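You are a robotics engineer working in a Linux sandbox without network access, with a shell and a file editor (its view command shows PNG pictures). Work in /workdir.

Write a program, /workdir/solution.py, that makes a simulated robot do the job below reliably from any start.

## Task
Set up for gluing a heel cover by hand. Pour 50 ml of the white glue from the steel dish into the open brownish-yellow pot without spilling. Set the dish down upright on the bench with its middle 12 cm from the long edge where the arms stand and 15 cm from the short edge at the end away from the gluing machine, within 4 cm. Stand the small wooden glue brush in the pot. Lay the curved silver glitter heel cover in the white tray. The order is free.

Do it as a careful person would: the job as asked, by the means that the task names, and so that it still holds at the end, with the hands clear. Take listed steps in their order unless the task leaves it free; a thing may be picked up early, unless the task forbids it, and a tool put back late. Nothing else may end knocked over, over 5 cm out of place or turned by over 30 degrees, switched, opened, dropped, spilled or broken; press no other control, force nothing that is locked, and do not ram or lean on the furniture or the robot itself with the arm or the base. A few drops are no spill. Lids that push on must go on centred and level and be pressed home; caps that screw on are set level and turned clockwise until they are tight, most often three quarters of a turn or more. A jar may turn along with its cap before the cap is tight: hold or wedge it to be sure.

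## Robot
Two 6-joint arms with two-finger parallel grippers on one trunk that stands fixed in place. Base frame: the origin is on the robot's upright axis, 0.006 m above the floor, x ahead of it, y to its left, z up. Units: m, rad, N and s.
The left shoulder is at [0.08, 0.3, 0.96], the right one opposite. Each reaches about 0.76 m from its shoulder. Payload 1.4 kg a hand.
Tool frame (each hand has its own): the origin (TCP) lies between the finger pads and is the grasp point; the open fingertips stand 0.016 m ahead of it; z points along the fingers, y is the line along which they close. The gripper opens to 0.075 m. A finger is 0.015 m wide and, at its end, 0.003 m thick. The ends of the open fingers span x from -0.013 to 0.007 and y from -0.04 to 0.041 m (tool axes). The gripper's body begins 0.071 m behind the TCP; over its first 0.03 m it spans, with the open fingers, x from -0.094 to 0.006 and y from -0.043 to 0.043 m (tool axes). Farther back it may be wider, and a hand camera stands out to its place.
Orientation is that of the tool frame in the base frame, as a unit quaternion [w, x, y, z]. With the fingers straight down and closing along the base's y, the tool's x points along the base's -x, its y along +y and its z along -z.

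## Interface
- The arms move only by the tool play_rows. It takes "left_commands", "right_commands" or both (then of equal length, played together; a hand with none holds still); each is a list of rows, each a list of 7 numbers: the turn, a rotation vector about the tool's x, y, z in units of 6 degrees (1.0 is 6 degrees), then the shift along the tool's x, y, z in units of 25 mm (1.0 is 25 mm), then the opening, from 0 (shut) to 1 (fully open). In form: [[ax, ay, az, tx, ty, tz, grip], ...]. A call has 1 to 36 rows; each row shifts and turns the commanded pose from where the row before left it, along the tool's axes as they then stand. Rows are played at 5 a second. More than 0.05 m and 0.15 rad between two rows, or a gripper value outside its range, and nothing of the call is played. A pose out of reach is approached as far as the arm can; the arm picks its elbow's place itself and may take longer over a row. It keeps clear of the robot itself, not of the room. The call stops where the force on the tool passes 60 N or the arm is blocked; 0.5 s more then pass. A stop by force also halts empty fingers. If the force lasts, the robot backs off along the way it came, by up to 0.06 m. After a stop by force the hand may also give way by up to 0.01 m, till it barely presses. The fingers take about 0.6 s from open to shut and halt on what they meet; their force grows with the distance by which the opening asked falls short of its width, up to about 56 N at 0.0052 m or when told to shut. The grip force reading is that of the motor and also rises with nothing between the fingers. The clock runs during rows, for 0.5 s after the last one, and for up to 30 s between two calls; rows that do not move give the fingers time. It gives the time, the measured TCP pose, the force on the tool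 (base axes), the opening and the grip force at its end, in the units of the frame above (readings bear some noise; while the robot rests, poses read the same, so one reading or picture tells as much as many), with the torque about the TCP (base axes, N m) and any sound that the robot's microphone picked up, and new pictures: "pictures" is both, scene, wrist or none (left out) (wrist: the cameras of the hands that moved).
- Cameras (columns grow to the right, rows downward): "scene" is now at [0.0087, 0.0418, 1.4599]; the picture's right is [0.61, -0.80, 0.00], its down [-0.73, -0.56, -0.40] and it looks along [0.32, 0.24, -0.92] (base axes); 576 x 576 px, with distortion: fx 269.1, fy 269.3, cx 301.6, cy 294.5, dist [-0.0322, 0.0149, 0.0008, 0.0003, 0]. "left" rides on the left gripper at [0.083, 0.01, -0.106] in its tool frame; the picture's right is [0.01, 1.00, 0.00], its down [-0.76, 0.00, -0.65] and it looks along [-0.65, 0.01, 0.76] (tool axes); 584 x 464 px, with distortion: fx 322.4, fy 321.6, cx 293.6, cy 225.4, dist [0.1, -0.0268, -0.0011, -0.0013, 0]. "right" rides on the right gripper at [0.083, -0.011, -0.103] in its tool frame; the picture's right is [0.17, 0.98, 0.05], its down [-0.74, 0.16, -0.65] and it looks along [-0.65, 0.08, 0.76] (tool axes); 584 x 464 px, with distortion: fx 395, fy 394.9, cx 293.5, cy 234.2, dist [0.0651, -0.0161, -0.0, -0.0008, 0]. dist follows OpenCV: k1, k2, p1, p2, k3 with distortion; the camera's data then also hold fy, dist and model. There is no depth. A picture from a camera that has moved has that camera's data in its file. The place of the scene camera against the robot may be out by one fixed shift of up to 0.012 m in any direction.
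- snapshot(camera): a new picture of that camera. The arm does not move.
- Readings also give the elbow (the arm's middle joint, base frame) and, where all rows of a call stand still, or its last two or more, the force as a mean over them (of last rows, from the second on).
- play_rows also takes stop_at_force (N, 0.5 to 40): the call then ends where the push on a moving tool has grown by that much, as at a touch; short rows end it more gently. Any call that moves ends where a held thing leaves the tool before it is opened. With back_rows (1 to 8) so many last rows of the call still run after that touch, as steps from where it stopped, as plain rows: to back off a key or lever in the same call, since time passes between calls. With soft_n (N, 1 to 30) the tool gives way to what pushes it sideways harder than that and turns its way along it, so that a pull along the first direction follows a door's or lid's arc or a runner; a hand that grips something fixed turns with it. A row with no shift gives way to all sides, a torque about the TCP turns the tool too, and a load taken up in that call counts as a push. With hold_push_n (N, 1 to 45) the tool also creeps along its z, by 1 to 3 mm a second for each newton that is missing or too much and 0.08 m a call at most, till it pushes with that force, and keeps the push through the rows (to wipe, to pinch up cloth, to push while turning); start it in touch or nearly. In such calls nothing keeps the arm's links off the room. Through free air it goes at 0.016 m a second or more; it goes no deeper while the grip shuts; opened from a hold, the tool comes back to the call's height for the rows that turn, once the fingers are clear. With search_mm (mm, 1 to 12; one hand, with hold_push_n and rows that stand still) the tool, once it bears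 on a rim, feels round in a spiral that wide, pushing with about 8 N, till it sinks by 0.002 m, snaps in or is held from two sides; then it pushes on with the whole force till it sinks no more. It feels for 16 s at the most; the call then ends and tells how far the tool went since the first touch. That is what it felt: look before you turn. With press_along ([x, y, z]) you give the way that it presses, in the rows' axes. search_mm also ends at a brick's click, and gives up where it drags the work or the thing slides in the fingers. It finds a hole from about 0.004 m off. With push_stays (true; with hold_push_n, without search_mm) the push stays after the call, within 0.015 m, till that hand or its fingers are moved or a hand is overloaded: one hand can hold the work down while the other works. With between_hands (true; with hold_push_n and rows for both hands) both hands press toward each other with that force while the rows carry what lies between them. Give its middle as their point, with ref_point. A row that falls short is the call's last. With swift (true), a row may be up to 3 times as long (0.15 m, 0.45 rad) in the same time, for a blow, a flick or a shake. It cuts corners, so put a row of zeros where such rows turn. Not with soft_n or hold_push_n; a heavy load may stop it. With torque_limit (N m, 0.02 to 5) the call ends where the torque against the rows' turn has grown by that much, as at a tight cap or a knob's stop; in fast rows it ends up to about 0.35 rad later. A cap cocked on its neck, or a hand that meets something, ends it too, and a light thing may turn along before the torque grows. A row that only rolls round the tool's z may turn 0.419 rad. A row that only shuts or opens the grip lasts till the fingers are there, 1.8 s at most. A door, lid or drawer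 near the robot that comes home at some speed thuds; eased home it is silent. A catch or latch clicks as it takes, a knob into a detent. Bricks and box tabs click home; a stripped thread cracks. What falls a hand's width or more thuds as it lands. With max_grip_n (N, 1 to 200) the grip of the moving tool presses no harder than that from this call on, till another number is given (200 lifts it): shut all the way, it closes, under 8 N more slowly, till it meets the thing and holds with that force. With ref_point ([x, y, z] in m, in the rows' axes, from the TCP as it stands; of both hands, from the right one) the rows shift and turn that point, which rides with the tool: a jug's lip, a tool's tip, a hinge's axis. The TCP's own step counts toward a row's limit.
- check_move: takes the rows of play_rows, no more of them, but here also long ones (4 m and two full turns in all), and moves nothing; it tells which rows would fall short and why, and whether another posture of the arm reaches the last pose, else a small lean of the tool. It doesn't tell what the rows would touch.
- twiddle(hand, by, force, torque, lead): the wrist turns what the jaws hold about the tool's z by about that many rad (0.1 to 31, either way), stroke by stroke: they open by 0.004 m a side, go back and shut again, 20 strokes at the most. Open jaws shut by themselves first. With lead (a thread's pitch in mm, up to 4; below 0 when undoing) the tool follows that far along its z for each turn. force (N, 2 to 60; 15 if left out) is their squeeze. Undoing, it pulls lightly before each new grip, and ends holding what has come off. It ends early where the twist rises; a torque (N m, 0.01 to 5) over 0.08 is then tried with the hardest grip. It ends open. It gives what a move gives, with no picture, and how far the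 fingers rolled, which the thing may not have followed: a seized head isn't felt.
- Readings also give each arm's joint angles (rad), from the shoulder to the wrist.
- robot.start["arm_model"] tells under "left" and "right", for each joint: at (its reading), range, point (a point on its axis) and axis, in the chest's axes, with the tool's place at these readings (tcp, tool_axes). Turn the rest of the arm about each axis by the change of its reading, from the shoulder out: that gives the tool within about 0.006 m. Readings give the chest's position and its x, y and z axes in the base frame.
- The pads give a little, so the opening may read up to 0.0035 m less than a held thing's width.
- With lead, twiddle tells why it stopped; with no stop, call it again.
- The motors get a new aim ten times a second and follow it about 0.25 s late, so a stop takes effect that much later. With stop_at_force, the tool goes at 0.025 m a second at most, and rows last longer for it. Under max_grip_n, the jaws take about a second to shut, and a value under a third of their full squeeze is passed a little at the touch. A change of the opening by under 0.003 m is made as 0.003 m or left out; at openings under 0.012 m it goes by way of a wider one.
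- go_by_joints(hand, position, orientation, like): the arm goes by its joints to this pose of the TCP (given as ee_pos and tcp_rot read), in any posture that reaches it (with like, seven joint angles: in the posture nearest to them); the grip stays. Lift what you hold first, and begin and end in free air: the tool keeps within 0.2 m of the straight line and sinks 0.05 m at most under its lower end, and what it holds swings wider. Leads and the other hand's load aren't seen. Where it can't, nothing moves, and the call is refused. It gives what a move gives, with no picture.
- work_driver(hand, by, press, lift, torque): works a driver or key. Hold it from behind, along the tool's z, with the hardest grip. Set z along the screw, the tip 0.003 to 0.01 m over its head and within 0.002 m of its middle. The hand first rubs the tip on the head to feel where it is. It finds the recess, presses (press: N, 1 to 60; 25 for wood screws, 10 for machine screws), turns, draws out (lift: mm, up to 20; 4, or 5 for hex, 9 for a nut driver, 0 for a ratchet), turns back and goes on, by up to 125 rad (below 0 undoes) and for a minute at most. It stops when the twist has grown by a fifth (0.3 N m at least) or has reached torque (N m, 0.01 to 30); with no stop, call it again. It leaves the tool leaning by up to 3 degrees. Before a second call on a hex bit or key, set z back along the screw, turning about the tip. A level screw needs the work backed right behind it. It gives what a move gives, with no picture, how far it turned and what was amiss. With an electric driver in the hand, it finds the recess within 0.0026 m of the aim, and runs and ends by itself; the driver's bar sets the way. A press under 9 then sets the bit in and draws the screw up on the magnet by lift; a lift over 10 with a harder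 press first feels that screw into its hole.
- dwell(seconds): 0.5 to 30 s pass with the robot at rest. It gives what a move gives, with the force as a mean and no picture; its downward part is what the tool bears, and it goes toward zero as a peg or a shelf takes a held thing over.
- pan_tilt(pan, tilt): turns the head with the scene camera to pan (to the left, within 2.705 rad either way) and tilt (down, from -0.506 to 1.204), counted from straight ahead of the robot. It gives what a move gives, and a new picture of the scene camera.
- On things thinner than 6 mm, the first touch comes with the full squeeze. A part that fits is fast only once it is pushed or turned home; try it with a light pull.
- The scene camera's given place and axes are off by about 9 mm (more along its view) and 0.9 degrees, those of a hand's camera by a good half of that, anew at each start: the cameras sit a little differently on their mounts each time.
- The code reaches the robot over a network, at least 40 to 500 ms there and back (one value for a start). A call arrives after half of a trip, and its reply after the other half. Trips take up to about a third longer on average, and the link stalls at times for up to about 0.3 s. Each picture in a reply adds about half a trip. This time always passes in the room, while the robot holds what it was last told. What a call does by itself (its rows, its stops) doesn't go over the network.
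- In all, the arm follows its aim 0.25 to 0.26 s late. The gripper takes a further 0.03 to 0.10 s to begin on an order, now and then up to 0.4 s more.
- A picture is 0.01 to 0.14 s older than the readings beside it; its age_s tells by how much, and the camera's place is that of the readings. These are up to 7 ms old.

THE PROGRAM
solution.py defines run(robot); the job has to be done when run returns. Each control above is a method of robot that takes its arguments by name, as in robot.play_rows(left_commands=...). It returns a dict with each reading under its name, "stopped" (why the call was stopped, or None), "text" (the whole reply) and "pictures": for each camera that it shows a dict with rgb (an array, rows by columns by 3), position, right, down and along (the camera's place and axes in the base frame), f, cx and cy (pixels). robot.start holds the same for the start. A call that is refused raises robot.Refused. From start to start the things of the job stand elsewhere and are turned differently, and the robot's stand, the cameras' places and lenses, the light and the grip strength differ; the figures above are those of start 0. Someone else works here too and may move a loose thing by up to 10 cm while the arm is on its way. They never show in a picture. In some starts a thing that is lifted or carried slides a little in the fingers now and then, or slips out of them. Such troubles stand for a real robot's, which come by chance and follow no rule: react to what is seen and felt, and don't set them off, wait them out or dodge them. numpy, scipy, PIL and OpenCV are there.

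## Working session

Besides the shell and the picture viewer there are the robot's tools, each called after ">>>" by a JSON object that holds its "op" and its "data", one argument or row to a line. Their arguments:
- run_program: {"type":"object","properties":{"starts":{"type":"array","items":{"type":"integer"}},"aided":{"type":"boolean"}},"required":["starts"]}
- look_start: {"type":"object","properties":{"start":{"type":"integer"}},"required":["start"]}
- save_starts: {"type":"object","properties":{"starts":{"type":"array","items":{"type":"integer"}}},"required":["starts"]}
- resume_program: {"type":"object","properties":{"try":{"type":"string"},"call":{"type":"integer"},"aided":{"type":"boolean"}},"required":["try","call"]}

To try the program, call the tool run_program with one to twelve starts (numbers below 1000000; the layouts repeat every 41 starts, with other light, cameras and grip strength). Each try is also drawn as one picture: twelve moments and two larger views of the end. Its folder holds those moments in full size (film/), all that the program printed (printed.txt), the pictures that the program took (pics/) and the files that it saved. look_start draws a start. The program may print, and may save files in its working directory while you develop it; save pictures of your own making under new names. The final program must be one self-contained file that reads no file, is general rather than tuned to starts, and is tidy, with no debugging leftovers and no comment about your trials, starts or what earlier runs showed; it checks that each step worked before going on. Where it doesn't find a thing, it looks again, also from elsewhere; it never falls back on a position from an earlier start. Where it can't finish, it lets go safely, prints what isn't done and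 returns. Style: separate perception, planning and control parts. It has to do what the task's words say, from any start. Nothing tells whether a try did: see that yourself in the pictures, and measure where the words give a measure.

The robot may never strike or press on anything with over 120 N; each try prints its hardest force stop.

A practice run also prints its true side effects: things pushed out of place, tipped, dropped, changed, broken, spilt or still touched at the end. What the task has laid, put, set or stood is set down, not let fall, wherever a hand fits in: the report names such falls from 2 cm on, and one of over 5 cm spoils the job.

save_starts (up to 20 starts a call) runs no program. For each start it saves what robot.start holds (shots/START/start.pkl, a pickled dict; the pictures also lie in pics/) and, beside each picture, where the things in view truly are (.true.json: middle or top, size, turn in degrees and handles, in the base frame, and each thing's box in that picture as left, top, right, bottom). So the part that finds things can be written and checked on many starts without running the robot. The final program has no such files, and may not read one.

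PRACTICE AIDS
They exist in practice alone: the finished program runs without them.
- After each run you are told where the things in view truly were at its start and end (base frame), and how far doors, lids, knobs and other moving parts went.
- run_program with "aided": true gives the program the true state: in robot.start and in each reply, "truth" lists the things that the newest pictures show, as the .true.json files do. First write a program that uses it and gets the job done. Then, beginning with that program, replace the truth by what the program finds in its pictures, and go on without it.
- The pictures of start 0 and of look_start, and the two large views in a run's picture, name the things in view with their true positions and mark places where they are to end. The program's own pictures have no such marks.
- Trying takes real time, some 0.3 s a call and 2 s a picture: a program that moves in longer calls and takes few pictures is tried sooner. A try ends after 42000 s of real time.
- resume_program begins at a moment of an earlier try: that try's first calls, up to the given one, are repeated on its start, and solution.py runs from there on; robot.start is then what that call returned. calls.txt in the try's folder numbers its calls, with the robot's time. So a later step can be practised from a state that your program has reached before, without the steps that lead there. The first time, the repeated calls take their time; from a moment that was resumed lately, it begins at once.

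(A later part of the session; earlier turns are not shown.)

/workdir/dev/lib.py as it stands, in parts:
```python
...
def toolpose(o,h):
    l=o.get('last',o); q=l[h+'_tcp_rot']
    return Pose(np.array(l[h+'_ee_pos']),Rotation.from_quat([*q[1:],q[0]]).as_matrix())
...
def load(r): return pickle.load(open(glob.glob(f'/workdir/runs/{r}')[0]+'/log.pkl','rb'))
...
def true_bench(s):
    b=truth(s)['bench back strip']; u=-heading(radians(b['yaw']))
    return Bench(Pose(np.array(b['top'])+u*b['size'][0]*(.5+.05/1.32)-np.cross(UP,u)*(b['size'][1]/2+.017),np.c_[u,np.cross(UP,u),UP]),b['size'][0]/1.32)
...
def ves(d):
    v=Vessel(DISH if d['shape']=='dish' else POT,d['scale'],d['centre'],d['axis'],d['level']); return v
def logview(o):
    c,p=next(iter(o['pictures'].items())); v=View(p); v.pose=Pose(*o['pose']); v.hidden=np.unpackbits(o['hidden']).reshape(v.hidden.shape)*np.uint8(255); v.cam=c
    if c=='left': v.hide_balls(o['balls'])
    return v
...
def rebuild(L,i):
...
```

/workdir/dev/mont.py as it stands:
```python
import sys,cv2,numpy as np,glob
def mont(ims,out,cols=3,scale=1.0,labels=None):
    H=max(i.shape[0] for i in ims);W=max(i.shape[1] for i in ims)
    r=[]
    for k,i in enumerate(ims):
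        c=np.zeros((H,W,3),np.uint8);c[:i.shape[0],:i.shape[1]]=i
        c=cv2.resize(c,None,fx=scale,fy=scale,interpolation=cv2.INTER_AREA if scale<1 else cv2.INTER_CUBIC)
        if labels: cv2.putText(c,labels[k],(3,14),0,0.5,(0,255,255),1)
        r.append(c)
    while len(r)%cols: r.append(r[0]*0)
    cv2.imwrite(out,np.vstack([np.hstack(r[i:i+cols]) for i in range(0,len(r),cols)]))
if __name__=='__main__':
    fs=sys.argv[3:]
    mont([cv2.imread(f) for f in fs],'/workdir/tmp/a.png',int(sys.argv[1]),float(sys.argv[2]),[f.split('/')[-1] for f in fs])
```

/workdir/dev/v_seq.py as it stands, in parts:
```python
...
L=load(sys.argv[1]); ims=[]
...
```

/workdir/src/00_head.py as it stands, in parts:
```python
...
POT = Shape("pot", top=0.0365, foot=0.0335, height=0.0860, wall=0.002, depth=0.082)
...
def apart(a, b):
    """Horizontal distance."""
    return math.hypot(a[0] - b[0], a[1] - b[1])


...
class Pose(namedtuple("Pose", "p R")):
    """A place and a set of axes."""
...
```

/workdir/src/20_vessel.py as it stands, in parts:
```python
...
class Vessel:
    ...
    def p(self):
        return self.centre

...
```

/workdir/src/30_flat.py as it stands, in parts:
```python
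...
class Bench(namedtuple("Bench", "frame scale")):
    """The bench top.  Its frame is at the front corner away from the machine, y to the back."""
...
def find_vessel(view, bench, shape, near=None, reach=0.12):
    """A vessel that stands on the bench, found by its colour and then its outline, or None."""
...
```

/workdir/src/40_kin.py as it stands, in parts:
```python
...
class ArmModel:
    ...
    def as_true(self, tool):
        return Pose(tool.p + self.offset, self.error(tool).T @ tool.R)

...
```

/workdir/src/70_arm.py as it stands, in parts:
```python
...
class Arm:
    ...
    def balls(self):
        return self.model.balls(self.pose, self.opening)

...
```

```bash
cd /workdir && ls runs/037_start3903 runs/037_start3903/film | head -40; cat dev/trace.py; cat dev/tr.sh; cat dev/t_pot.py
```

```text
runs/037_start3903:
calls.txt
film
film.png
log.pkl
pics
printed.txt
solution.py
trace.txt

runs/037_start3903/film:
00_0s.png
01_20s.png
02_43s.png
03_59s.png
04_81s.png
05_104s.png
06_123s.png
07_155s.png
08_185s.png
09_223s.png
10_279s.png
11_321s.png

# ---- dev trace ----
def mm(v): return (np.asarray(v) * 1000).round(1)
TRUE = {'dish': 'steel glue dish', 'pot': 'yellow glue pot', 'heel cover': 'long glitter heel cover', 'brush': 'glue brush', 'tray': 'white work tray'}
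G = {}
OUT = __import__('io').StringIO()
def say(*a):
    for f in [OUT] + [None] * (a[0] in ('RECOVER', 'poured', 'dumped', 'scale')): print(f"[{len(G['r'].log)-1:3d} {G['r'].last['clock']:6.1f}]", *a, file=f)
def hook(cls, name, after=None, before=None):
    f = getattr(cls, name) if isinstance(cls, type) else globals()[name]
    def g(*a, **k):
        if before: before(*a, **k)
        t = time.process_time()
        try: o = f(*a, **k)
        except Trouble as e:
            if not getattr(e, 'said', 0): e.said = 1; say('!!', name, type(e).__name__, e)
            raise
        G['dt'] = time.process_time() - t
        if after:
            try: after(o, *a, **k)
            except Exception as e: print('hook', name, repr(e))
        return o
    if isinstance(cls, type): setattr(cls, name, g)
    else: globals()[name] = g
def vs(v): return f"sup {getattr(v,'support',0):.2f}" + (f" lev {v.level*1000:.1f} ml {v.content():.1f} shore {getattr(v,'shore',0):.2f}" if v.level else '')
def a_note(o, w, view, thing, place):
    p = w.places[thing]; t = G['r'].T.get(TRUE[thing.name]); c = p.p - UP * (p.height / 2 if isinstance(p, Vessel) else .015 if thing is TRAY else 0)
    say('note', thing.name, c.round(3), 'd', round(np.linalg.norm(view.pose.p - p.p), 2), vs(p) if isinstance(p, Vessel) else f"yaw {np.degrees(bearing(p.R[:,0])):.0f} {G.get('flat')}", 'err', t and mm(c - t['centre']), G.pop('droop', ''))
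def a_flat(o, *a, **k): G['flat'] = G.get('flat', '')[-10:] + f' {o.size:.2f}/{o.score:.2f}'
def st(tag):
    def f(o, h, *a, **k): say(tag, o, h.side, 'lag', mm(h.pose.p - h.goal.p), 'z', mm(h.pose.p[2] - G['w'].bench.z), 'Fz', h.reading('ft_force')[2], 'M', round(h.pose.R[:, 0] @ h.reading('moment'), 2), 'g', mm(h.opening), h.reading('finger_force'))
    return f
def plain(x): return dict(x.__dict__, shape=x.shape.name) if isinstance(x, Vessel) else tuple(x) if x is not None else None
def a_view(v, *a, **k):
    w = G['w']; s = G.get('step')
    G['r'].log[-1][1].update(pose=tuple(v.pose), hidden=np.packbits(v.hidden > 0), bench=w.bench and (tuple(w.bench.frame), w.bench.scale), places={t.name: plain(p) for t, p in w.places.items()},
        tools={h.side: tuple(h.pose) for h in (w.hand, w.other)}, balls=w.hand.balls, in_hand=plain(getattr(s, 'in_hand', None)), T=dict(G['r'].T))
def b_do(s): G['step'] = s; G['r'].tag = type(s).__name__; say('=====', s.words)
hook(Workplace, '__init__', before=lambda w, r: G.update(w=w)); hook(Workplace, 'note', a_note); hook(Chart, 'match', a_flat); hook(None, 'find_creased', lambda o, *a: say('creased', o and o.p))
hook(Workplace, 'calibrate', lambda o, w: say('scale', round(w.bench.scale, 4), 'true', G['r'].T and round(G['r'].T['bench back strip']['size'][0] / 1.32, 4), 'head', mm(w.head_shift), 'cam', mm(w.hand.camera_shifts).tolist(), 'goal', w.bench.goal))
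hook(Workplace, 'sight', lambda o, w, arm, t: o or say('not seen', t.name))
hook(Workplace, 'watch_pot', lambda o, w: say('watch offset', mm(w.other.model.offset), 'cam', mm(w.other.camera_shifts).tolist()))
hook(Workplace, 'home_in'); hook(Workplace, 'check_pot'); hook(Arm, 'play'); hook(Arm, 'follow')
hook(ArmModel, 'learn_upright', lambda o, m, *a: G.update(droop=np.degrees(m.droop[:2]).round(1)))
hook(VesselFinder, 'support', lambda o, *a: o < .8 and say('pot support', round(o, 2)))
hook(StandBrush, 'bring_over_pot', lambda o, s: say('over pot', mm(s.in_hand.p)))
hook(Workplace, 'land_at', lambda o, w, a, *x: say('landed', mm(a.model.offset), mm(a.camera_shifts).tolist()))
hook(PourGlue, 'take_stock', lambda o, s: s.poured and say('poured', 'stock', round(s.poured, 1)))
hook(Arm, 'look', a_view); hook(Workplace, 'head_view', a_view)
for n in ('touch_down', 'press_evenly', 'set_grip'): hook(Arm, n, st(n))
hook(DishStep, 'measure_hold', lambda o, s, *a: say('hold', mm(hold_depth(s.in_hand)), 'axis', np.degrees(s.arm.pose.R @ s.in_hand.axis)[:2].round(1), 'g', mm(s.arm.opening), 'trim', mm(s.arm.trim), 'lag', mm(s.arm.pose.p - s.arm.goal.p)))
for n in ('plan_cover', 'plan_brush', 'plan_dish'): hook(None, n, lambda o, *a, n=n: say(n, o and (round(float(o[0]), 2), round(np.degrees(angle_between(o[1].R[:, 2], -UP))), bool(getattr(o, 'stopover', 0))), f"{G['dt']:.1f}s"))
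def subclasses(c): return [x for s in c.__subclasses__() for x in [s] + subclasses(s)]
for c in subclasses(Step):
    if 'do' in c.__dict__: hook(c, 'do', before=b_do)
def a_rec(s):
    e = __import__('sys').exc_info()[1]; say('RECOVER', repr(e))
    if not isinstance(e, Trouble): traceback.print_exc(file=__import__('sys').stdout)
hook(Step, 'recover', before=a_rec)
hook(None, 'cover_share', lambda o, *a: say('cover share', round(o, 2)))
hook(PourGlue, 'aim', lambda o, s, **k: say('aim off', mm(s.pot.p - s.work.places[POT].p), 'tilt', np.degrees([s.tilt, angle_between(s.arm.pose.R @ s.in_hand.axis, UP), G.pop('read', 0) or 0, s.tilt_error]).round(1), 'lag', mm(s.arm.pose.p - s.arm.goal.p), G.get('best')))
hook(None, 'read_tilt', lambda o, *a: G.update(read=o)); hook(VesselFinder, "find_afar", lambda o, *a: G.update(best=o and vs(o)))
hook(None, 'changed_share', lambda o, *a: say('changed', round(o, 3)))
hook(PourGlue, 'meter', lambda o, s, *a: say('poured', round(s.poured, 1)))
job = run
def extra(w): pass
def run(robot):
    r = G['r'] = Proxy(robot)
    try: job(r); r.tag = 'extra'; extra(G['w'])
    except Exception: traceback.print_exc(file=__import__('sys').stdout)
    finally: r.save(); open('trace.txt', 'w').write(OUT.getvalue())
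#!/bin/bash
awk -v a=$2 -v b=$3 '{n=substr($0,2,3)+0} n>=a&&n<=b' /workdir/runs/$1/trace.txt | sed 's/err None//' | cut -c1-${4:-150}
from lib import *
ims=[]
for a in sys.argv[1:]:
    r,i=a.split(':'); L=load(r); o=L[int(i)][1]; c,p=next(iter(o['pictures'].items())); v=View(p); v.pose=Pose(*o['pose']); v.hidden=np.unpackbits(o['hidden']).reshape(v.hidden.shape)*np.uint8(255)
    d=ves(o['places']['pot'])
    t=time.process_time(); f=VesselFinder(v).find_again(d); g=find_vessel(v,Bench(Pose(*o['bench'][0]),o['bench'][1]),POT,d.p)
    print(a,c,'sight z',unit(v.pose.p-d.p)[2].round(2),f and (f.support.round(2),mm(f.p-d.p),np.degrees(f.axis[:2]).round(1)),g and (g.support.round(2),mm(g.p-d.p)),round(time.process_time()-t,1))
    im=draw(v,[f],k=3); im=cv2.convertScaleAbs(im,alpha=1.4)
    poly(im,v,d.wall(np.linspace(0,6.3,40),0.),(0,0,255),k=3)
    c=v.project(d.p)*3; ims.append(cv2.getRectSubPix(im,(420,420),tuple(map(float,c.round()))))
cv2.imwrite('/workdir/tmp/a.png',np.hstack(ims))
```

```bash
cd /workdir && cat src/80_scene.py
```

```text
# =============================================================================
# The job
# =============================================================================
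THINGS = (DISH, POT, COVER, BRUSH, TRAY)
HEAD_TURNS = [(-0.2, 1.0), (-0.55, 0.9), (0.2, 1.1)]     # pan and tilt
# How large each thing is, and from how far a hand's camera looks at it.
LOOKS = {DISH: (0.06, 0.21), POT: (0.065, 0.24), COVER: (0.08, 0.27), BRUSH: (0.065, 0.25), TRAY: (0.09, 0.34)}


class Workplace:
    """Keeps what is known of the bench and its things, and looks to keep it true."""

    def __init__(self, robot):
        self.link = Link(robot)
        self.hand, self.other = Arm(self.link, "right"), Arm(self.link, "left")
        self.bench = None
        self.places = {}                    # a Vessel or a Pose for each thing that is on the bench
        self.head_shift = np.zeros(3)       # brings the head camera into line with the hand's

    def partner(self, arm):
        return self.other if arm is self.hand else self.hand

    def room(self, arm, *without, partner_rests=False):
        """What an arm has to keep clear of."""
        still = self.partner(arm)
        balls = still.model.balls(plan_rest(still.model) if partner_rests else still.pose, still.opening)
        as_read = balls + np.r_[arm.model.offset - still.model.offset, 0]       # the robot's own guard goes by these
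        places = {thing: place for thing, place in self.places.items() if thing not in without}
        return Room(self.bench, places, np.vstack([balls, as_read]))

    def rest(self, arm):
        if arm.goal.gap(plan_rest(arm.model))[0] > 0.03:
            arm.travel(self.room(arm), plan_rest(arm.model))

    def head_view(self, pan, tilt):
        view = View(self.link.call("pan_tilt", pan=pan, tilt=tilt)["pictures"]["scene"])
        view.hide(box_corners(TRUNK) + heading(0) * 0.012)
        view.hide_balls(np.vstack([self.hand.balls, self.other.balls]))
        view.pose = view.pose.shifted(self.head_shift)
        return view

    def find(self, view, thing, anywhere=False):
        """Where a view shows a thing, or None."""
        known = None if anywhere else self.places.get(thing)
        if isinstance(thing, Pattern):
            return find_flat(view, self.bench, thing, known)
        close = known and VesselFinder(view).find_again(known)
        support = close.support if close else 0.0
        farther = support < 0.8 and find_vessel(view, self.bench, thing, known and known.p)
        if farther and farther.support > support + 0.03:
            return farther
        return close if support > 0.65 else None

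    def note(self, view, thing, place):
        """Keep a place; a vessel stands upright, and on the bench if its size tells its distance badly."""
        if isinstance(place, Vessel):
            place = place.but(axis=UP)
            if np.linalg.norm(place.centre - view.pose.p) > 0.6:
                place.centre = view.at_height(place.centre, self.bench.z + place.height)
        self.places[thing] = place

    def sight(self, arm, thing):
        """Look for a thing from where a hand is, and return the view if it is there.

        A vessel also serves as a plumb line for the arm.
        """
        view = arm.look(calibrate=True)
        view.hide_balls(self.partner(arm).balls)
        place = self.find(view, thing)
        if place is None:
            return None
        if isinstance(place, Vessel):
            if angle_between(place.axis, UP) > radians(12):
                return None
            place = place.carried(view.pose.inverse())
            arm.model.learn_upright(arm.pose, view.pose.R @ place.axis)
            view.pose = arm.model.camera(arm.pose)
            place = place.carried(view.pose)
        self.note(view, thing, place)
        return view

    def face(self, arm, target, radius, distance):
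        if not arm.holds:
            arm.grip = FULL_OPENING
        arm.travel(self.room(arm), plan_look(arm.model, self.room(arm), target, radius, distance))

    def inspect(self, arm, thing, distance=None):
        """Measure a thing's place with a hand's camera, and return the view."""
        radius, usual = LOOKS[thing]
        for _ in range(3):
            expected = self.locate(thing).p
            self.face(arm, expected, radius, distance or usual)
            view = self.sight(arm, thing)
            if view and apart(expected, self.places[thing].p) < 0.15 * (distance or usual):
                return view
            if view is None:
                with suppress(Trouble):
                    self.face(arm, expected, radius + 0.06, 0.42)
                if not self.sight(arm, thing):
                    self.survey([thing])
        raise Trouble(f"the {thing.name} can't be made out from close by")

    def locate(self, thing):
        if thing not in self.places:
            self.survey([thing])
        return self.places[thing]

    def survey(self, things):
        """Find things with the head camera, or else with the hands' cameras along the bench."""
        self.rest(self.other)
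        self.rest(self.hand)
        missing = list(things)
        for view in self.overviews():
            for thing in list(missing):
                place = self.find(view, thing, anywhere=True)
                if place is not None:
                    self.note(view, thing, place)
                    missing.remove(thing)
            if not missing:
                return
        raise Trouble(f"the {missing[0].name} is not to be found")

    def overviews(self):
        for pan, tilt in HEAD_TURNS:
            view = self.head_view(pan, tilt)
            self.bench = self.bench or find_bench(view)
            if self.bench:
                yield view
        if self.bench is None:
            raise Trouble("the bench is not to be found")
        for arm, along in ((self.other, (-0.65, -0.8)), (self.hand, (-0.5, -0.25))):
            for x in along:
                with suppress(Trouble):
                    self.face(arm, self.bench.frame.to_world([x, 0.13, 0]), 0.06, 0.42)
                yield arm.look()
            self.rest(arm)

    def calibrate(self):
        """Measure the workplace's size, and the head camera's error, by two looks at the dish."""
        hand, rough, pot, sights = self.hand, self.locate(DISH), self.locate(POT), []
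        for distance in (0.42, 0.21):
            view = self.inspect(hand, DISH, distance)
            sights.append((hand.read_pose, self.places[DISH].centre - view.pose.p))
        far, near = (hand.model.camera(hand.model.as_true(pose)).p for pose, _ in sights)
        apparent = sights[0][1] - sights[1][1]
        size = np.clip((near - far) @ apparent / (apparent @ apparent), 0.95, 1.05)
        weight = 0.4 if np.linalg.norm(near - far - apparent) < 0.035 else 0.0      # else it was moved meanwhile
        scale = self.bench.scale * size ** weight
        dish = self.places[DISH].rescaled(scale, near)
        if apart(dish.p, rough.p) > 0.03:       # it may have been moved since the head saw it
            self.survey([DISH])
            rough = min(rough, self.places[DISH], key=lambda seen: apart(seen.p, dish.p))
        shift = dish.foot - rough.foot
        self.head_shift = shift if apart(dish.p, rough.p) < 0.06 else shift * UP
        self.bench = Bench(self.bench.frame.shifted(self.head_shift), scale)
        self.places = {thing: place.shifted(self.head_shift) for thing, place in self.places.items()}
        self.places.update({DISH: dish, POT: pot.shifted(self.head_shift).but(scale=scale)})

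    def home_in(self, arm, thing, goal, *stages):
        """Near a goal at a thing by stages, looking at each, and return the goal as corrected."""
        for stage in stages:
            for _ in range(4):
                arm.follow(stage(goal))
                arm.settle(0.003)
                before = self.places[thing]
                if not self.sight(arm, thing) or apart(before.p, self.places[thing].p) > 0.03:
                    raise Moved(f"the {thing.name} is not where it was")
                now = self.places[thing]
                goal = now @ before.inverse() @ goal if isinstance(now, Pose) else goal.shifted(now.p - before.p)
                if goal.gap(arm.pose)[1] > 0.35:
                    raise Moved(f"the {thing.name} has turned")
                if np.linalg.norm(now.p - before.p) < 0.005:
                    break
        return goal

    def land_at(self, arm, thing, grasp):
        """Set the fingertips on the bench at a flat thing; what they feel corrects the arm's height."""
        for _ in range(3):
            grasp = self.home_in(arm, thing, grasp, lambda pose: pose.raised(0.03))
            if not arm.touch_down(grasp, 0.03):
                raise Trouble("the fingers don't find the bench")
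            error = arm.pose.p[2] - grasp.p[2]
            arm.model.offset = arm.model.offset - UP * error
            if abs(error) < 0.005:
                break
        return grasp

    def watch_pot(self):
        """Measure the pot, have the other hand watch it, and bring what the two see into line."""
        hand, other = self.hand, self.other
        self.inspect(hand, POT)
        known = self.places[POT]
        self.rest(hand)
        other.grip = FULL_OPENING
        other.travel(self.room(other), plan_watch(other.model, self.room(other), known))
        if not self.sight(other, POT):
            raise Moved("the pot doesn't show to the other hand")
        error, self.places[POT] = known.p - self.places[POT].p, known
        if np.linalg.norm(error) > 0.03:
            self.inspect(hand, POT)
            if apart(known.p, self.places[POT].p) > 0.02:
                raise Moved("the pot is not where it was")
        other.model.offset = other.model.offset + error
        self.places[POT] = known

    def check_pot(self, in_front):
        """A view from the watching hand, in which the pot has to stand where it stood."""
        view, known = self.other.look(), self.places[POT]
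        view.hide_balls(self.hand.balls)
        clear = copy.deepcopy(view)
        clear.hide(in_front)
        if VesselFinder(clear).support(known) < 0.58:
            self.note(view, POT, find_vessel(view, self.bench, POT, known.p) or known)
            raise Moved("the pot is not where it was")
        return view
```

```bash
cd /workdir && for r in 3903 4322; do echo == $r; grep -E "note pot|=====|!!|not seen" runs/037_start$r/trace.txt | sed 's/err None.*//' | cut -c1-110; done; cat > dev/t_end.py <<'EOF'
from lib import *
for a in sys.argv[1:]:
    s,x,y=a.split(','); print(s, round(1000*apart(true_bench(int(s)).goal,np.array([float(x),float(y),0]))),end=' mm; ')
EOF
cd dev && OMP_NUM_THREADS=1 python t_end.py 3281,.623,-.312 3405,.696,-.275 3694,.646,-.399 3903,.68,-.32 4113,.687,-.255 4322,.702,-.308 4528,.678,-.264 4735,.622,-.365 4941,.666,-.383 5147,.365,-.425 5354,.673,-.371 5561,.712,-.248
```

```text
== 3903
[  0    0.0] ===== finding the bench, the dish and the pot
[  3    5.5] note pot [ 0.494 -0.064  0.779] d 0.8 sup 0.99 
[  7   20.2] ===== laying the heel cover in the tray
[ 77  110.5] ===== pouring 50 ml of glue into the pot
[ 81  122.8] note pot [ 0.476 -0.029  0.76 ] d 0.25 sup 0.86 
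[ 83  124.5] note pot [ 0.481 -0.029  0.763] d 0.25 sup 0.86 
[ 86  133.7] note pot [ 0.469 -0.025  0.777] d 0.42 sup 0.97 
[170  258.9] ===== setting the dish down by the bench's corner
[172  261.3] ===== standing the brush in the pot
[174  265.2] note pot [ 0.482 -0.031  0.763] d 0.25 sup 0.75 
[194  295.4] note pot [ 0.48  -0.027  0.761] d 0.28 sup 0.78 
[211  315.3] note pot [ 0.482 -0.032  0.763] d 0.24 sup 0.73 
== 4322
[  0    0.0] ===== finding the bench, the dish and the pot
[  3    6.5] note pot [ 0.584 -0.103  0.801] d 0.84 sup 0.82 
[  7   23.2] ===== laying the heel cover in the tray
[ 71  120.3] ===== pouring 50 ml of glue into the pot
[ 75  133.6] note pot [ 0.548 -0.08   0.811] d 0.23 sup 0.99 
[ 77  136.2] note pot [ 0.549 -0.079  0.81 ] d 0.24 sup 0.92 
[ 80  146.2] note pot [ 0.542 -0.107  0.805] d 0.45 sup 0.99 
[147  255.6] ===== setting the dish down by the bench's corner
[149  258.1] ===== standing the brush in the pot
[151  261.7] note pot [ 0.549 -0.082  0.81 ] d 0.23 sup 0.82 
[211  345.7] note pot [ 0.549 -0.095  0.812] d 0.27 sup 0.88 
[229  373.0] note pot [ 0.55  -0.079  0.804] d 0.25 sup 0.82 
3281 14 mm; 3405 6 mm; 3694 8 mm; 3903 22 mm; 4113 12 mm; 4322 7 mm; 4528 6 mm; 4735 20 mm; 4941 4 mm; 5147 15 mm; 5354 7 mm; 5561 15 mm; 
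```

```bash
cd /workdir && cat > dev/t_near.py <<'EOF'
from lib import *
# least distance of the right hand's balls to a point-cylinder, by call
r=sys.argv[1]; P=np.array([float(x) for x in sys.argv[2].split(',')]); n=int(sys.argv[3]); L=load(r)
i0=[i for i,(_,o) in enumerate(L) if 'tools' in o and o.get('bench') and i>8][0]
w=rebuild(L,i0); m=w.hand.model; out=[]
for i in range(1,n):
    o=L[i][1]; T=m.as_true(toolpose(o,'right')); B=m.balls(T,o['last']['right_grip_width'])
    dr=np.maximum(np.linalg.norm(B[:,:2]-P[:2],axis=1)-.04,0); dz=np.maximum(abs(B[:,2]-P[2])-.043,0)
    out.append(f"{i}{'*' if o['control']=='snapshot' else ''}:{(np.hypot(dr,dz)-B[:,3]).min()*1000:.0f}/{np.linalg.norm(T.p-P)*100:.0f}")
print(' '.join(out))
EOF
cd dev; OMP_NUM_THREADS=1 python t_near.py 037_start3903 0.505,-0.07,0.772 84;  OMP_NUM_THREADS=1 python t_near.py 037_start4322 0.588,-0.109,0.799 78; cat v_seq.py; cat mont.py
```

```text
1:284/36 2:499/60 3:499/60 4:232/30 5*:232/30 6:144/19 7*:144/19 8:257/34 9*:257/34 10:86/17 11*:86/17 12:43/12 13:35/12 14:29/12 15*:29/12 16:24/11 17:23/11 18*:23/11 19:17/11 20:19/11 21:18/11 22*:18/11 23:24/11 24*:24/11 25:21/11 26:16/11 27:13/11 28:13/11 29:14/11 30:28/11 31:28/11 32*:28/11 33:37/12 34*:37/12 35:38/12 36:33/12 37:25/13 38:17/13 39:17/13 40:18/13 41:16/13 42:16/13 43:15/13 44:14/13 45:14/13 46:14/13 47:15/13 48:14/13 49:14/12 50:14/12 51:14/12 52:14/12 53:15/12 54:15/12 55:80/14 56:173/27 57:156/27 58:151/26 59*:151/26 60:144/26 61:147/26 62:151/26 63*:151/26 64:125/26 65:121/26 66:119/26 67:118/26 68:118/26 69:119/26 70:118/26 71:118/26 72:119/26 73:118/26 74:118/26 75:167/27 76:283/35 77*:283/35 78:157/21 79*:157/21 80:110/16 81*:110/16 82:134/18 83*:134/18
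1:168/28 2:505/60 3:505/60 4:229/28 5*:229/28 6:105/15 7*:105/15 8:404/47 9*:404/47 10:141/23 11*:141/23 12:85/19 13:77/19 14:74/19 15*:74/19 16:65/19 17:60/19 18:57/19 19:54/19 20:53/19 21:51/19 22:65/19 23:68/19 24*:68/19 25:65/19 26:61/19 27:59/19 28:60/19 29:56/19 30:53/19 31:52/19 32:51/19 33:48/18 34:48/18 35:46/18 36:46/18 37:46/18 38:46/18 39:44/18 40:45/18 41:45/18 42:45/18 43:44/18 44:44/18 45:44/18 46:44/18 47:45/18 48:45/18 49:45/18 50:122/21 51:306/43 52:293/42 53:290/42 54*:290/42 55:283/41 56:284/41 57*:284/41 58:269/41 59:269/41 60:268/41 61:267/41 62:266/41 63:267/41 64:267/41 65:268/41 66:267/41 67:267/41 68:267/41 69:298/42 70:407/47 71*:407/47 72:119/17 73*:119/17 74:114/16 75*:114/16 76:151/19 77*:151/19
from lib import *
L=load(sys.argv[1]); ims=[]
for i in map(int,sys.argv[2:]):
    im=next(iter(L[i][1]['pictures'].values()))['rgb'][...,::-1].copy(); cv2.putText(im,str(i),(2,14),0,.5,(0,0,255),1); ims.append(im)
while len(ims)%2: ims.append(ims[0]*0)
cv2.imwrite('/workdir/tmp/a.png',np.vstack([np.hstack(ims[k:k+2]) for k in range(0,len(ims),2)]))
import sys,cv2,numpy as np,glob
def mont(ims,out,cols=3,scale=1.0,labels=None):
    H=max(i.shape[0] for i in ims);W=max(i.shape[1] for i in ims)
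    r=[]
    for k,i in enumerate(ims):
        c=np.zeros((H,W,3),np.uint8);c[:i.shape[0],:i.shape[1]]=i
        c=cv2.resize(c,None,fx=scale,fy=scale,interpolation=cv2.INTER_AREA if scale<1 else cv2.INTER_CUBIC)
        if labels: cv2.putText(c,labels[k],(3,14),0,0.5,(0,255,255),1)
        r.append(c)
    while len(r)%cols: r.append(r[0]*0)
    cv2.imwrite(out,np.vstack([np.hstack(r[i:i+cols]) for i in range(0,len(r),cols)]))
if __name__=='__main__':
    fs=sys.argv[3:]
    mont([cv2.imread(f) for f in fs],'/workdir/tmp/a.png',int(sys.argv[1]),float(sys.argv[2]),[f.split('/')[-1] for f in fs])
```

View /workdir/runs/037_start4322/film.png

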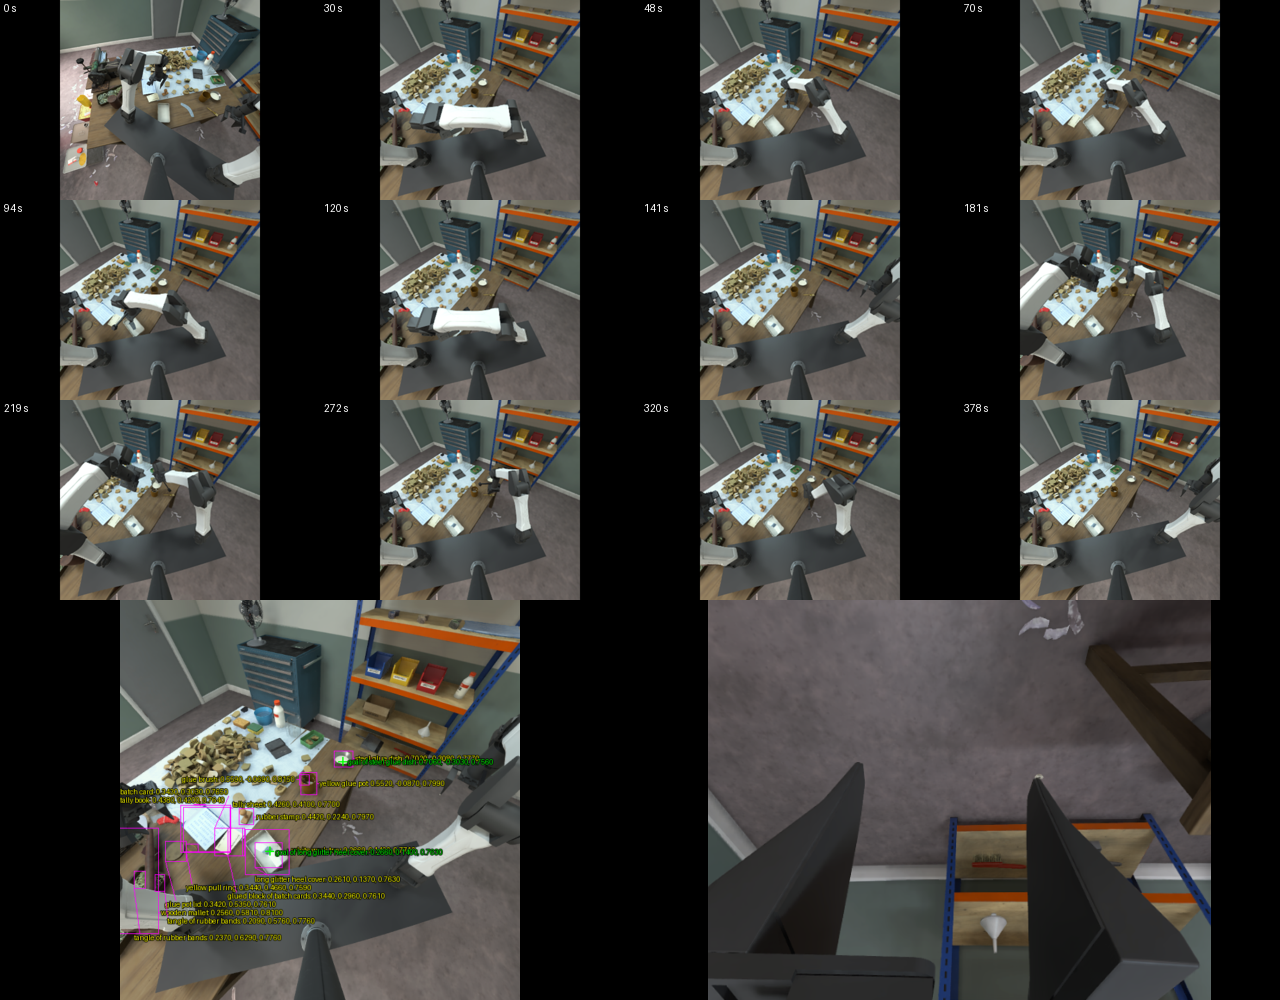

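```bash
cd /workdir && cat > dev/t_when.py <<'EOF'
from lib import *
ims=[]
for r in sys.argv[1:]:
    L=load(r)
    for i,(_,o) in enumerate(L[:84]):
        if 'pose' in o and o.get('bench') and 'pot' in o['places']:
            v=logview(o); b=Bench(Pose(*o['bench'][0]),o['bench'][1]); d=ves(o['places']['pot'])
            g=find_vessel(v,b,POT,d.p)
            if g: print(r[-4:],i,v.cam,g.p.round(3),round(g.support,2))
    for i in (5,7,11): ims.append(L[i][1]['pictures']['right']['rgb'][...,::-1])
mont(ims,'/workdir/tmp/a.png',3,.7)
EOF
cd dev; OMP_NUM_THREADS=1 python t_when.py 037_start3903 037_start4322
```

```text
3903 5 right [ 0.489 -0.086  0.784] 0.94
3903 81 right [ 0.47  -0.036  0.799] 0.86
3903 83 right [ 0.478 -0.027  0.803] 0.84
4322 5 right [ 0.598 -0.092  0.853] 0.95
4322 11 right [ 0.527 -0.081  0.844] 0.71
4322 75 right [ 0.547 -0.082  0.853] 0.99
4322 77 right [ 0.547 -0.078  0.852] 0.93
4322 80 left [ 0.548 -0.098  0.844] 0.99
```

View /workdir/tmp/a.png

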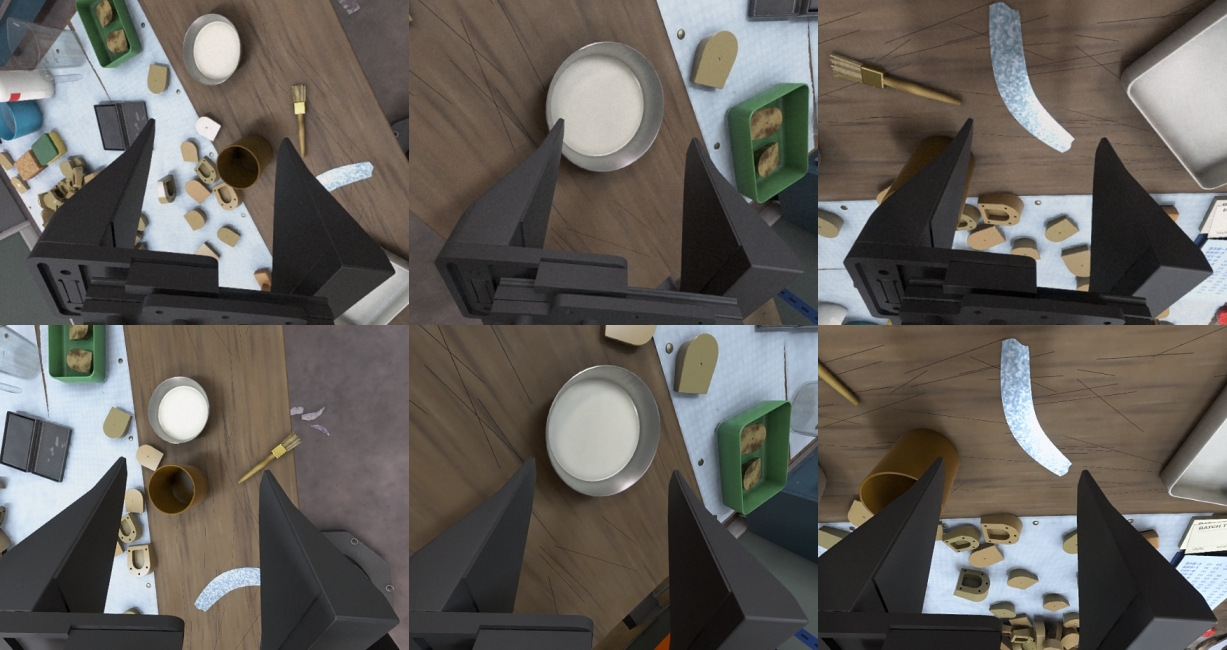

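```bash
cd /workdir && cat src/00_head.py src/10_view.py
```

```text
"""Sets up a bench for gluing a heel cover.

The nearer hand lays the cover in the tray.  The right hand pours 50 ml of glue
from the dish into the pot, with the left hand's camera watching, sets the dish
down by the bench's corner and stands the brush in the pot.  The head camera
finds things roughly, the hand cameras measure them.

Parts: geometry, perception, planning, control, and the job that joins them.
"""
import copy
import itertools
import math
from collections import namedtuple
from contextlib import suppress
from math import radians

import cv2
import numpy as np
from scipy.optimize import brentq, least_squares, minimize
from scipy.spatial.transform import Rotation

# What the task asks for (ml, m).
POUR_ML = 50.0
POUR_SHORT = 4.0        # more is poured if it falls shorter
GOAL_FROM_FRONT = 0.12
GOAL_FROM_END = 0.15

# Nominal shapes (m); their common scale is measured.
Shape = namedtuple("Shape", "name top foot height wall depth")
DISH = Shape("dish", top=0.0512, foot=0.0385, height=0.0415, wall=0.001, depth=0.039)
POT = Shape("pot", top=0.0365, foot=0.0335, height=0.0860, wall=0.002, depth=0.082)
GLUE_HEAD = 0.0028      # how high glue stands over a lip without running
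GLUE_CREEP = 0.0013     # how far it climbs a slope that it wets
TRAY_SIZE = np.array([0.170, 0.100, 0.030])
BRUSH_LENGTH = 0.115
BRUSH_RADIUS = 0.005
BENCH_HEIGHT = 0.75     # a first guess only
STRIP_WIDTH = 0.267     # bare wood between the bench's front edge and the mat

FULL_OPENING = 0.075
TRUNK = np.array([(-0.1, -0.415, 0.795), (0.16, 0.415, 0.858)])      # the plate that bears the arms


class Trouble(Exception):
    """A step could not be done as planned."""


class PastMending(Trouble):
    """Another try wouldn't help."""


class Moved(Trouble):
    """A thing is no longer where the plan has it."""


# =============================================================================
# Geometry
# =============================================================================
UP = np.array([0.0, 0.0, 1.0])
FLAT = np.array([1.0, 1.0, 0.0])
FINGERS_DOWN = np.diag([-1.0, 1.0, -1.0])


def unit(v):
    return np.asarray(v, float) / np.linalg.norm(v, axis=-1, keepdims=True)


def turn(vector):
    """Rotation matrix of a rotation vector."""
    return cv2.Rodrigues(np.asarray(vector, float))[0]


def turn_vector(matrix):
    return Rotation.from_matrix(matrix).as_rotvec()


def turn_x(angle):
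    return turn([angle, 0, 0])


def turn_y(angle):
    return turn([0, angle, 0])


def turn_z(angle):
    return turn([0, 0, angle])


def angle_between(a, b):
    return math.atan2(np.linalg.norm(np.cross(a, b)), np.dot(a, b))


def turn_onto(a, b):
    """The least rotation that takes direction a to direction b."""
    axis = np.cross(a, b)
    return turn(axis / max(np.linalg.norm(axis), 1e-12) * angle_between(a, b))


def heading(angle):
    return np.array([math.cos(angle), math.sin(angle), 0.0])


def bearing(v):
    return math.atan2(v[1], v[0])


def apart(a, b):
    """Horizontal distance."""
    return math.hypot(a[0] - b[0], a[1] - b[1])


def box_distance(points, box):
    beyond = np.maximum(box[0] - points, points - box[1])
    return np.linalg.norm(np.maximum(beyond, 0), axis=-1) + np.minimum(beyond.max(-1), 0)


class Pose(namedtuple("Pose", "p R")):
    """A place and a set of axes."""

    def __matmul__(self, other):
        return Pose(self.p + self.R @ other.p, self.R @ other.R)

    def inverse(self):
        return Pose(-self.R.T @ self.p, self.R.T)

    def to_world(self, points):
        return np.asarray(points, float) @ self.R.T + self.p

    def to_local(self, points):
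        return (np.asarray(points, float) - self.p) @ self.R

    def shifted(self, by):
        return Pose(self.p + by, self.R)

    def raised(self, by):
        return Pose(self.p + UP * by, self.R)

    def turned(self, rotation, about):
        return Pose(about + rotation @ (self.p - about), rotation @ self.R)

    def toward(self, other, share):
        return Pose(self.p + (other.p - self.p) * share,
                    self.R @ turn(turn_vector(self.R.T @ other.R) * share))

    def gap(self, other):
        """Distance and angle to another pose."""
        cosine = (np.trace(self.R.T @ other.R) - 1) / 2
        return np.linalg.norm(other.p - self.p), math.acos(min(1.0, max(-1.0, cosine)))


# =============================================================================
# Perception
# =============================================================================
def sample(image, pixels):
    pixels = np.asarray(pixels, np.float32)
    flat = pixels.reshape(-1, pixels.shape[-2], 2)
    values = cv2.remap(image, flat[..., 0], flat[..., 1], cv2.INTER_LINEAR,
                       borderMode=cv2.BORDER_REPLICATE)
    return values.reshape(pixels.shape[:-1] + image.shape[2:])


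def blur(image, sigma):
    return cv2.GaussianBlur(np.asarray(image, np.float32), (0, 0), sigma)


def disc(radius):
    size = 2 * int(round(radius)) + 1
    return cv2.getStructuringElement(cv2.MORPH_ELLIPSE, (size, size))


def morph(mask, operation, radius):
    return cv2.morphologyEx(mask.astype(np.uint8), operation, disc(radius)) > 0


def blobs(mask, least):
    """The connected parts of a mask with at least so many cells, largest first."""
    count, labels, stats, _ = cv2.connectedComponentsWithStats(mask.astype(np.uint8))
    order = sorted(range(1, count), key=lambda i: -stats[i, cv2.CC_STAT_AREA])
    return [labels == i for i in order if stats[i, cv2.CC_STAT_AREA] >= least]


def tones(rgb):
    """Lightness, redness and blueness as logarithms, so a colour cast is an offset."""
    log = np.log(np.asarray(rgb, np.float32) + 6)
    return np.stack([log[..., 1], log[..., 0] - log[..., 1], log[..., 2] - log[..., 1]], -1)


class View:
    """A picture with its camera's pose and lens."""

    def __init__(self, picture):
        self.rgb = np.ascontiguousarray(picture["rgb"], np.uint8)
        left, _, right = np.linalg.svd(np.array([picture[k] for k in ("right", "down", "along")]).T)
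        self.pose = Pose(np.array(picture["position"], float), left @ right)
        self.lens = np.array([[picture["f"], 0, picture["cx"]],
                              [0, picture.get("fy", picture["f"]), picture["cy"]], [0, 0, 1.0]])
        self.dist = np.array(picture.get("dist", np.zeros(5)), float)
        self.hidden = np.zeros(self.rgb.shape[:2], np.uint8)    # where the robot is in the way

    def project(self, points):
        local = self.pose.to_local(points)
        depth = np.maximum(local[..., 2], 1e-3)
        x, y = local[..., 0] / depth, local[..., 1] / depth
        k1, k2, p1, p2, k3 = self.dist
        square = x * x + y * y
        r2 = np.minimum(square, 3.5)
        gain = 1 + r2 * (k1 + r2 * (k2 + r2 * k3))
        near = square < 3.5
        u = x * gain + near * (2 * p1 * x * y + p2 * (r2 + 2 * x * x))
        v = y * gain + near * (p1 * (r2 + 2 * y * y) + 2 * p2 * x * y)
        pixels = np.stack([u, v], -1) * np.diag(self.lens)[:2] + self.lens[:2, 2]
        return np.clip(pixels, -5000, 5000)

    def rays(self, pixels):
        flat = cv2.undistortPoints(np.asarray(pixels, float).reshape(-1, 1, 2), self.lens, self.dist)
        return unit(np.c_[flat[:, 0], np.ones(len(flat))] @ self.pose.R.T)

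    def shows(self, pixels):
        """Whether pixels lie in the picture and not behind the robot."""
        size = np.array(self.rgb.shape[1::-1])
        inside = ((pixels > 2) & (pixels < size - 3)).all(-1)
        return inside & (sample(self.hidden, pixels) == 0)

    def hide(self, points):
        """Mark the outline of a convex body as being in the way."""
        hull = cv2.convexHull(self.project(points).astype(np.int32))
        cv2.fillConvexPoly(self.hidden, hull, 255)

    def hide_balls(self, balls):
        corners = unit(np.array([c for c in itertools.product((-1, 0, 1), repeat=3) if any(c)]))
        for ball in balls:
            if self.pose.to_local(ball[:3])[2] > ball[3]:
                self.hide(ball[:3] + corners * ball[3])

    def at_height(self, point, z):
        """Where the line of sight through a point meets the height z."""
        ray = point - self.pose.p
        return self.pose.p + ray * (z - self.pose.p[2]) / ray[2]


# ---- the fingertips ---------------------------------------------------------
TIP_AHEAD = 0.016
TIP_CORNER = np.array([0.004, 0.0018, TIP_AHEAD])   # in tool axes, beyond half the opening
FINGER_EDGE = np.array([(-2.4, 16), (-2.6, 6), (-1.2, 0), (1.2, 0), (4.4, 6), (7.6, 12),
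                        (10.2, 16), (16, 24), (-2.4, 24)]) * 1e-3


def find_fingertip(view, tool, opening, side):
    """The pixel at which one finger ends, or None."""
    cell = 0.00025
    corner = TIP_CORNER * [1, side, 1] + [0, side * opening / 2, 0]
    across, back = np.meshgrid(np.arange(-120, 120) * cell, np.arange(-90, 150) * cell)
    grid = corner + across[..., None] * [0, side, 0] + back[..., None] * unit([-0.82, 0, -0.57])
    pixels = view.project(tool.to_world(grid))
    light = np.log(blur(sample(view.rgb, pixels).max(2), 1.2) + 8)
    slope = [cv2.Sobel(light, -1, 1, 0), cv2.Sobel(light, -1, 0, 1)]
    slope = [s / (np.hypot(*slope) + 0.25) for s in slope]
    finger = np.ones((70, 100), np.float32)
    cv2.fillPoly(finger, [np.round(FINGER_EDGE / cell + [50, 10]).astype(np.int32)], 0.0)
    edge = [cv2.Sobel(blur(finger, 1.2), -1, 1, 0), cv2.Sobel(blur(finger, 1.2), -1, 0, 1)]
    match = sum(cv2.matchTemplate(s, e, cv2.TM_CCORR) for s, e in zip(slope, edge))
    row, column = np.add(np.unravel_index(match.argmax(), match.shape), (10, 50))
    # From inside the finger, follow the dark run outward until it ends.
    row, column = row + 40, column + 5
    dark = np.median(light[row - 4:row + 12, column - 4:column + 4])
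    bright = np.percentile(light[max(row - 65, 0):row - 42, column - 20:column + 10], 30)
    if bright - dark < 0.25:
        return None
    body = morph(light < math.log((math.exp(dark) + math.exp(bright)) / 2), cv2.MORPH_OPEN, 3)
    body[row + 12:], body[:, :column - 30], body[:, column + 35:] = False, False, False
    part = next((b for b in blobs(body, 200) if b[row:row + 12, column].any()), None)
    if part is None:
        return None
    rows, columns = np.nonzero(part)
    end = rows < rows.min() + 4
    if np.ptp(columns[rows < rows.min() + 12]) > 30 or abs(rows.min() + 40 - row) > 28:
        return None
    return pixels[rows.min(), int(round(columns[end].mean()))]


def camera_offset(view, tool, opening):
    """How far a hand camera sits from its given place (tool axes), or None."""
    tips = [find_fingertip(view, tool, opening, side) for side in (-1, 1)]
    if any(tip is None for tip in tips):
        return None
    corners = np.array([TIP_CORNER * [1, s, 1] + [0, s * opening / 2, 0] for s in (-1, 1)])
    fit = least_squares(lambda d: (view.project(tool.to_world(corners - d)) - tips).ravel(),
                        np.zeros(3), x_scale=0.001)
    return fit.x if abs(fit.fun).max() < 2.5 and np.linalg.norm(fit.x) < 0.018 else None
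```

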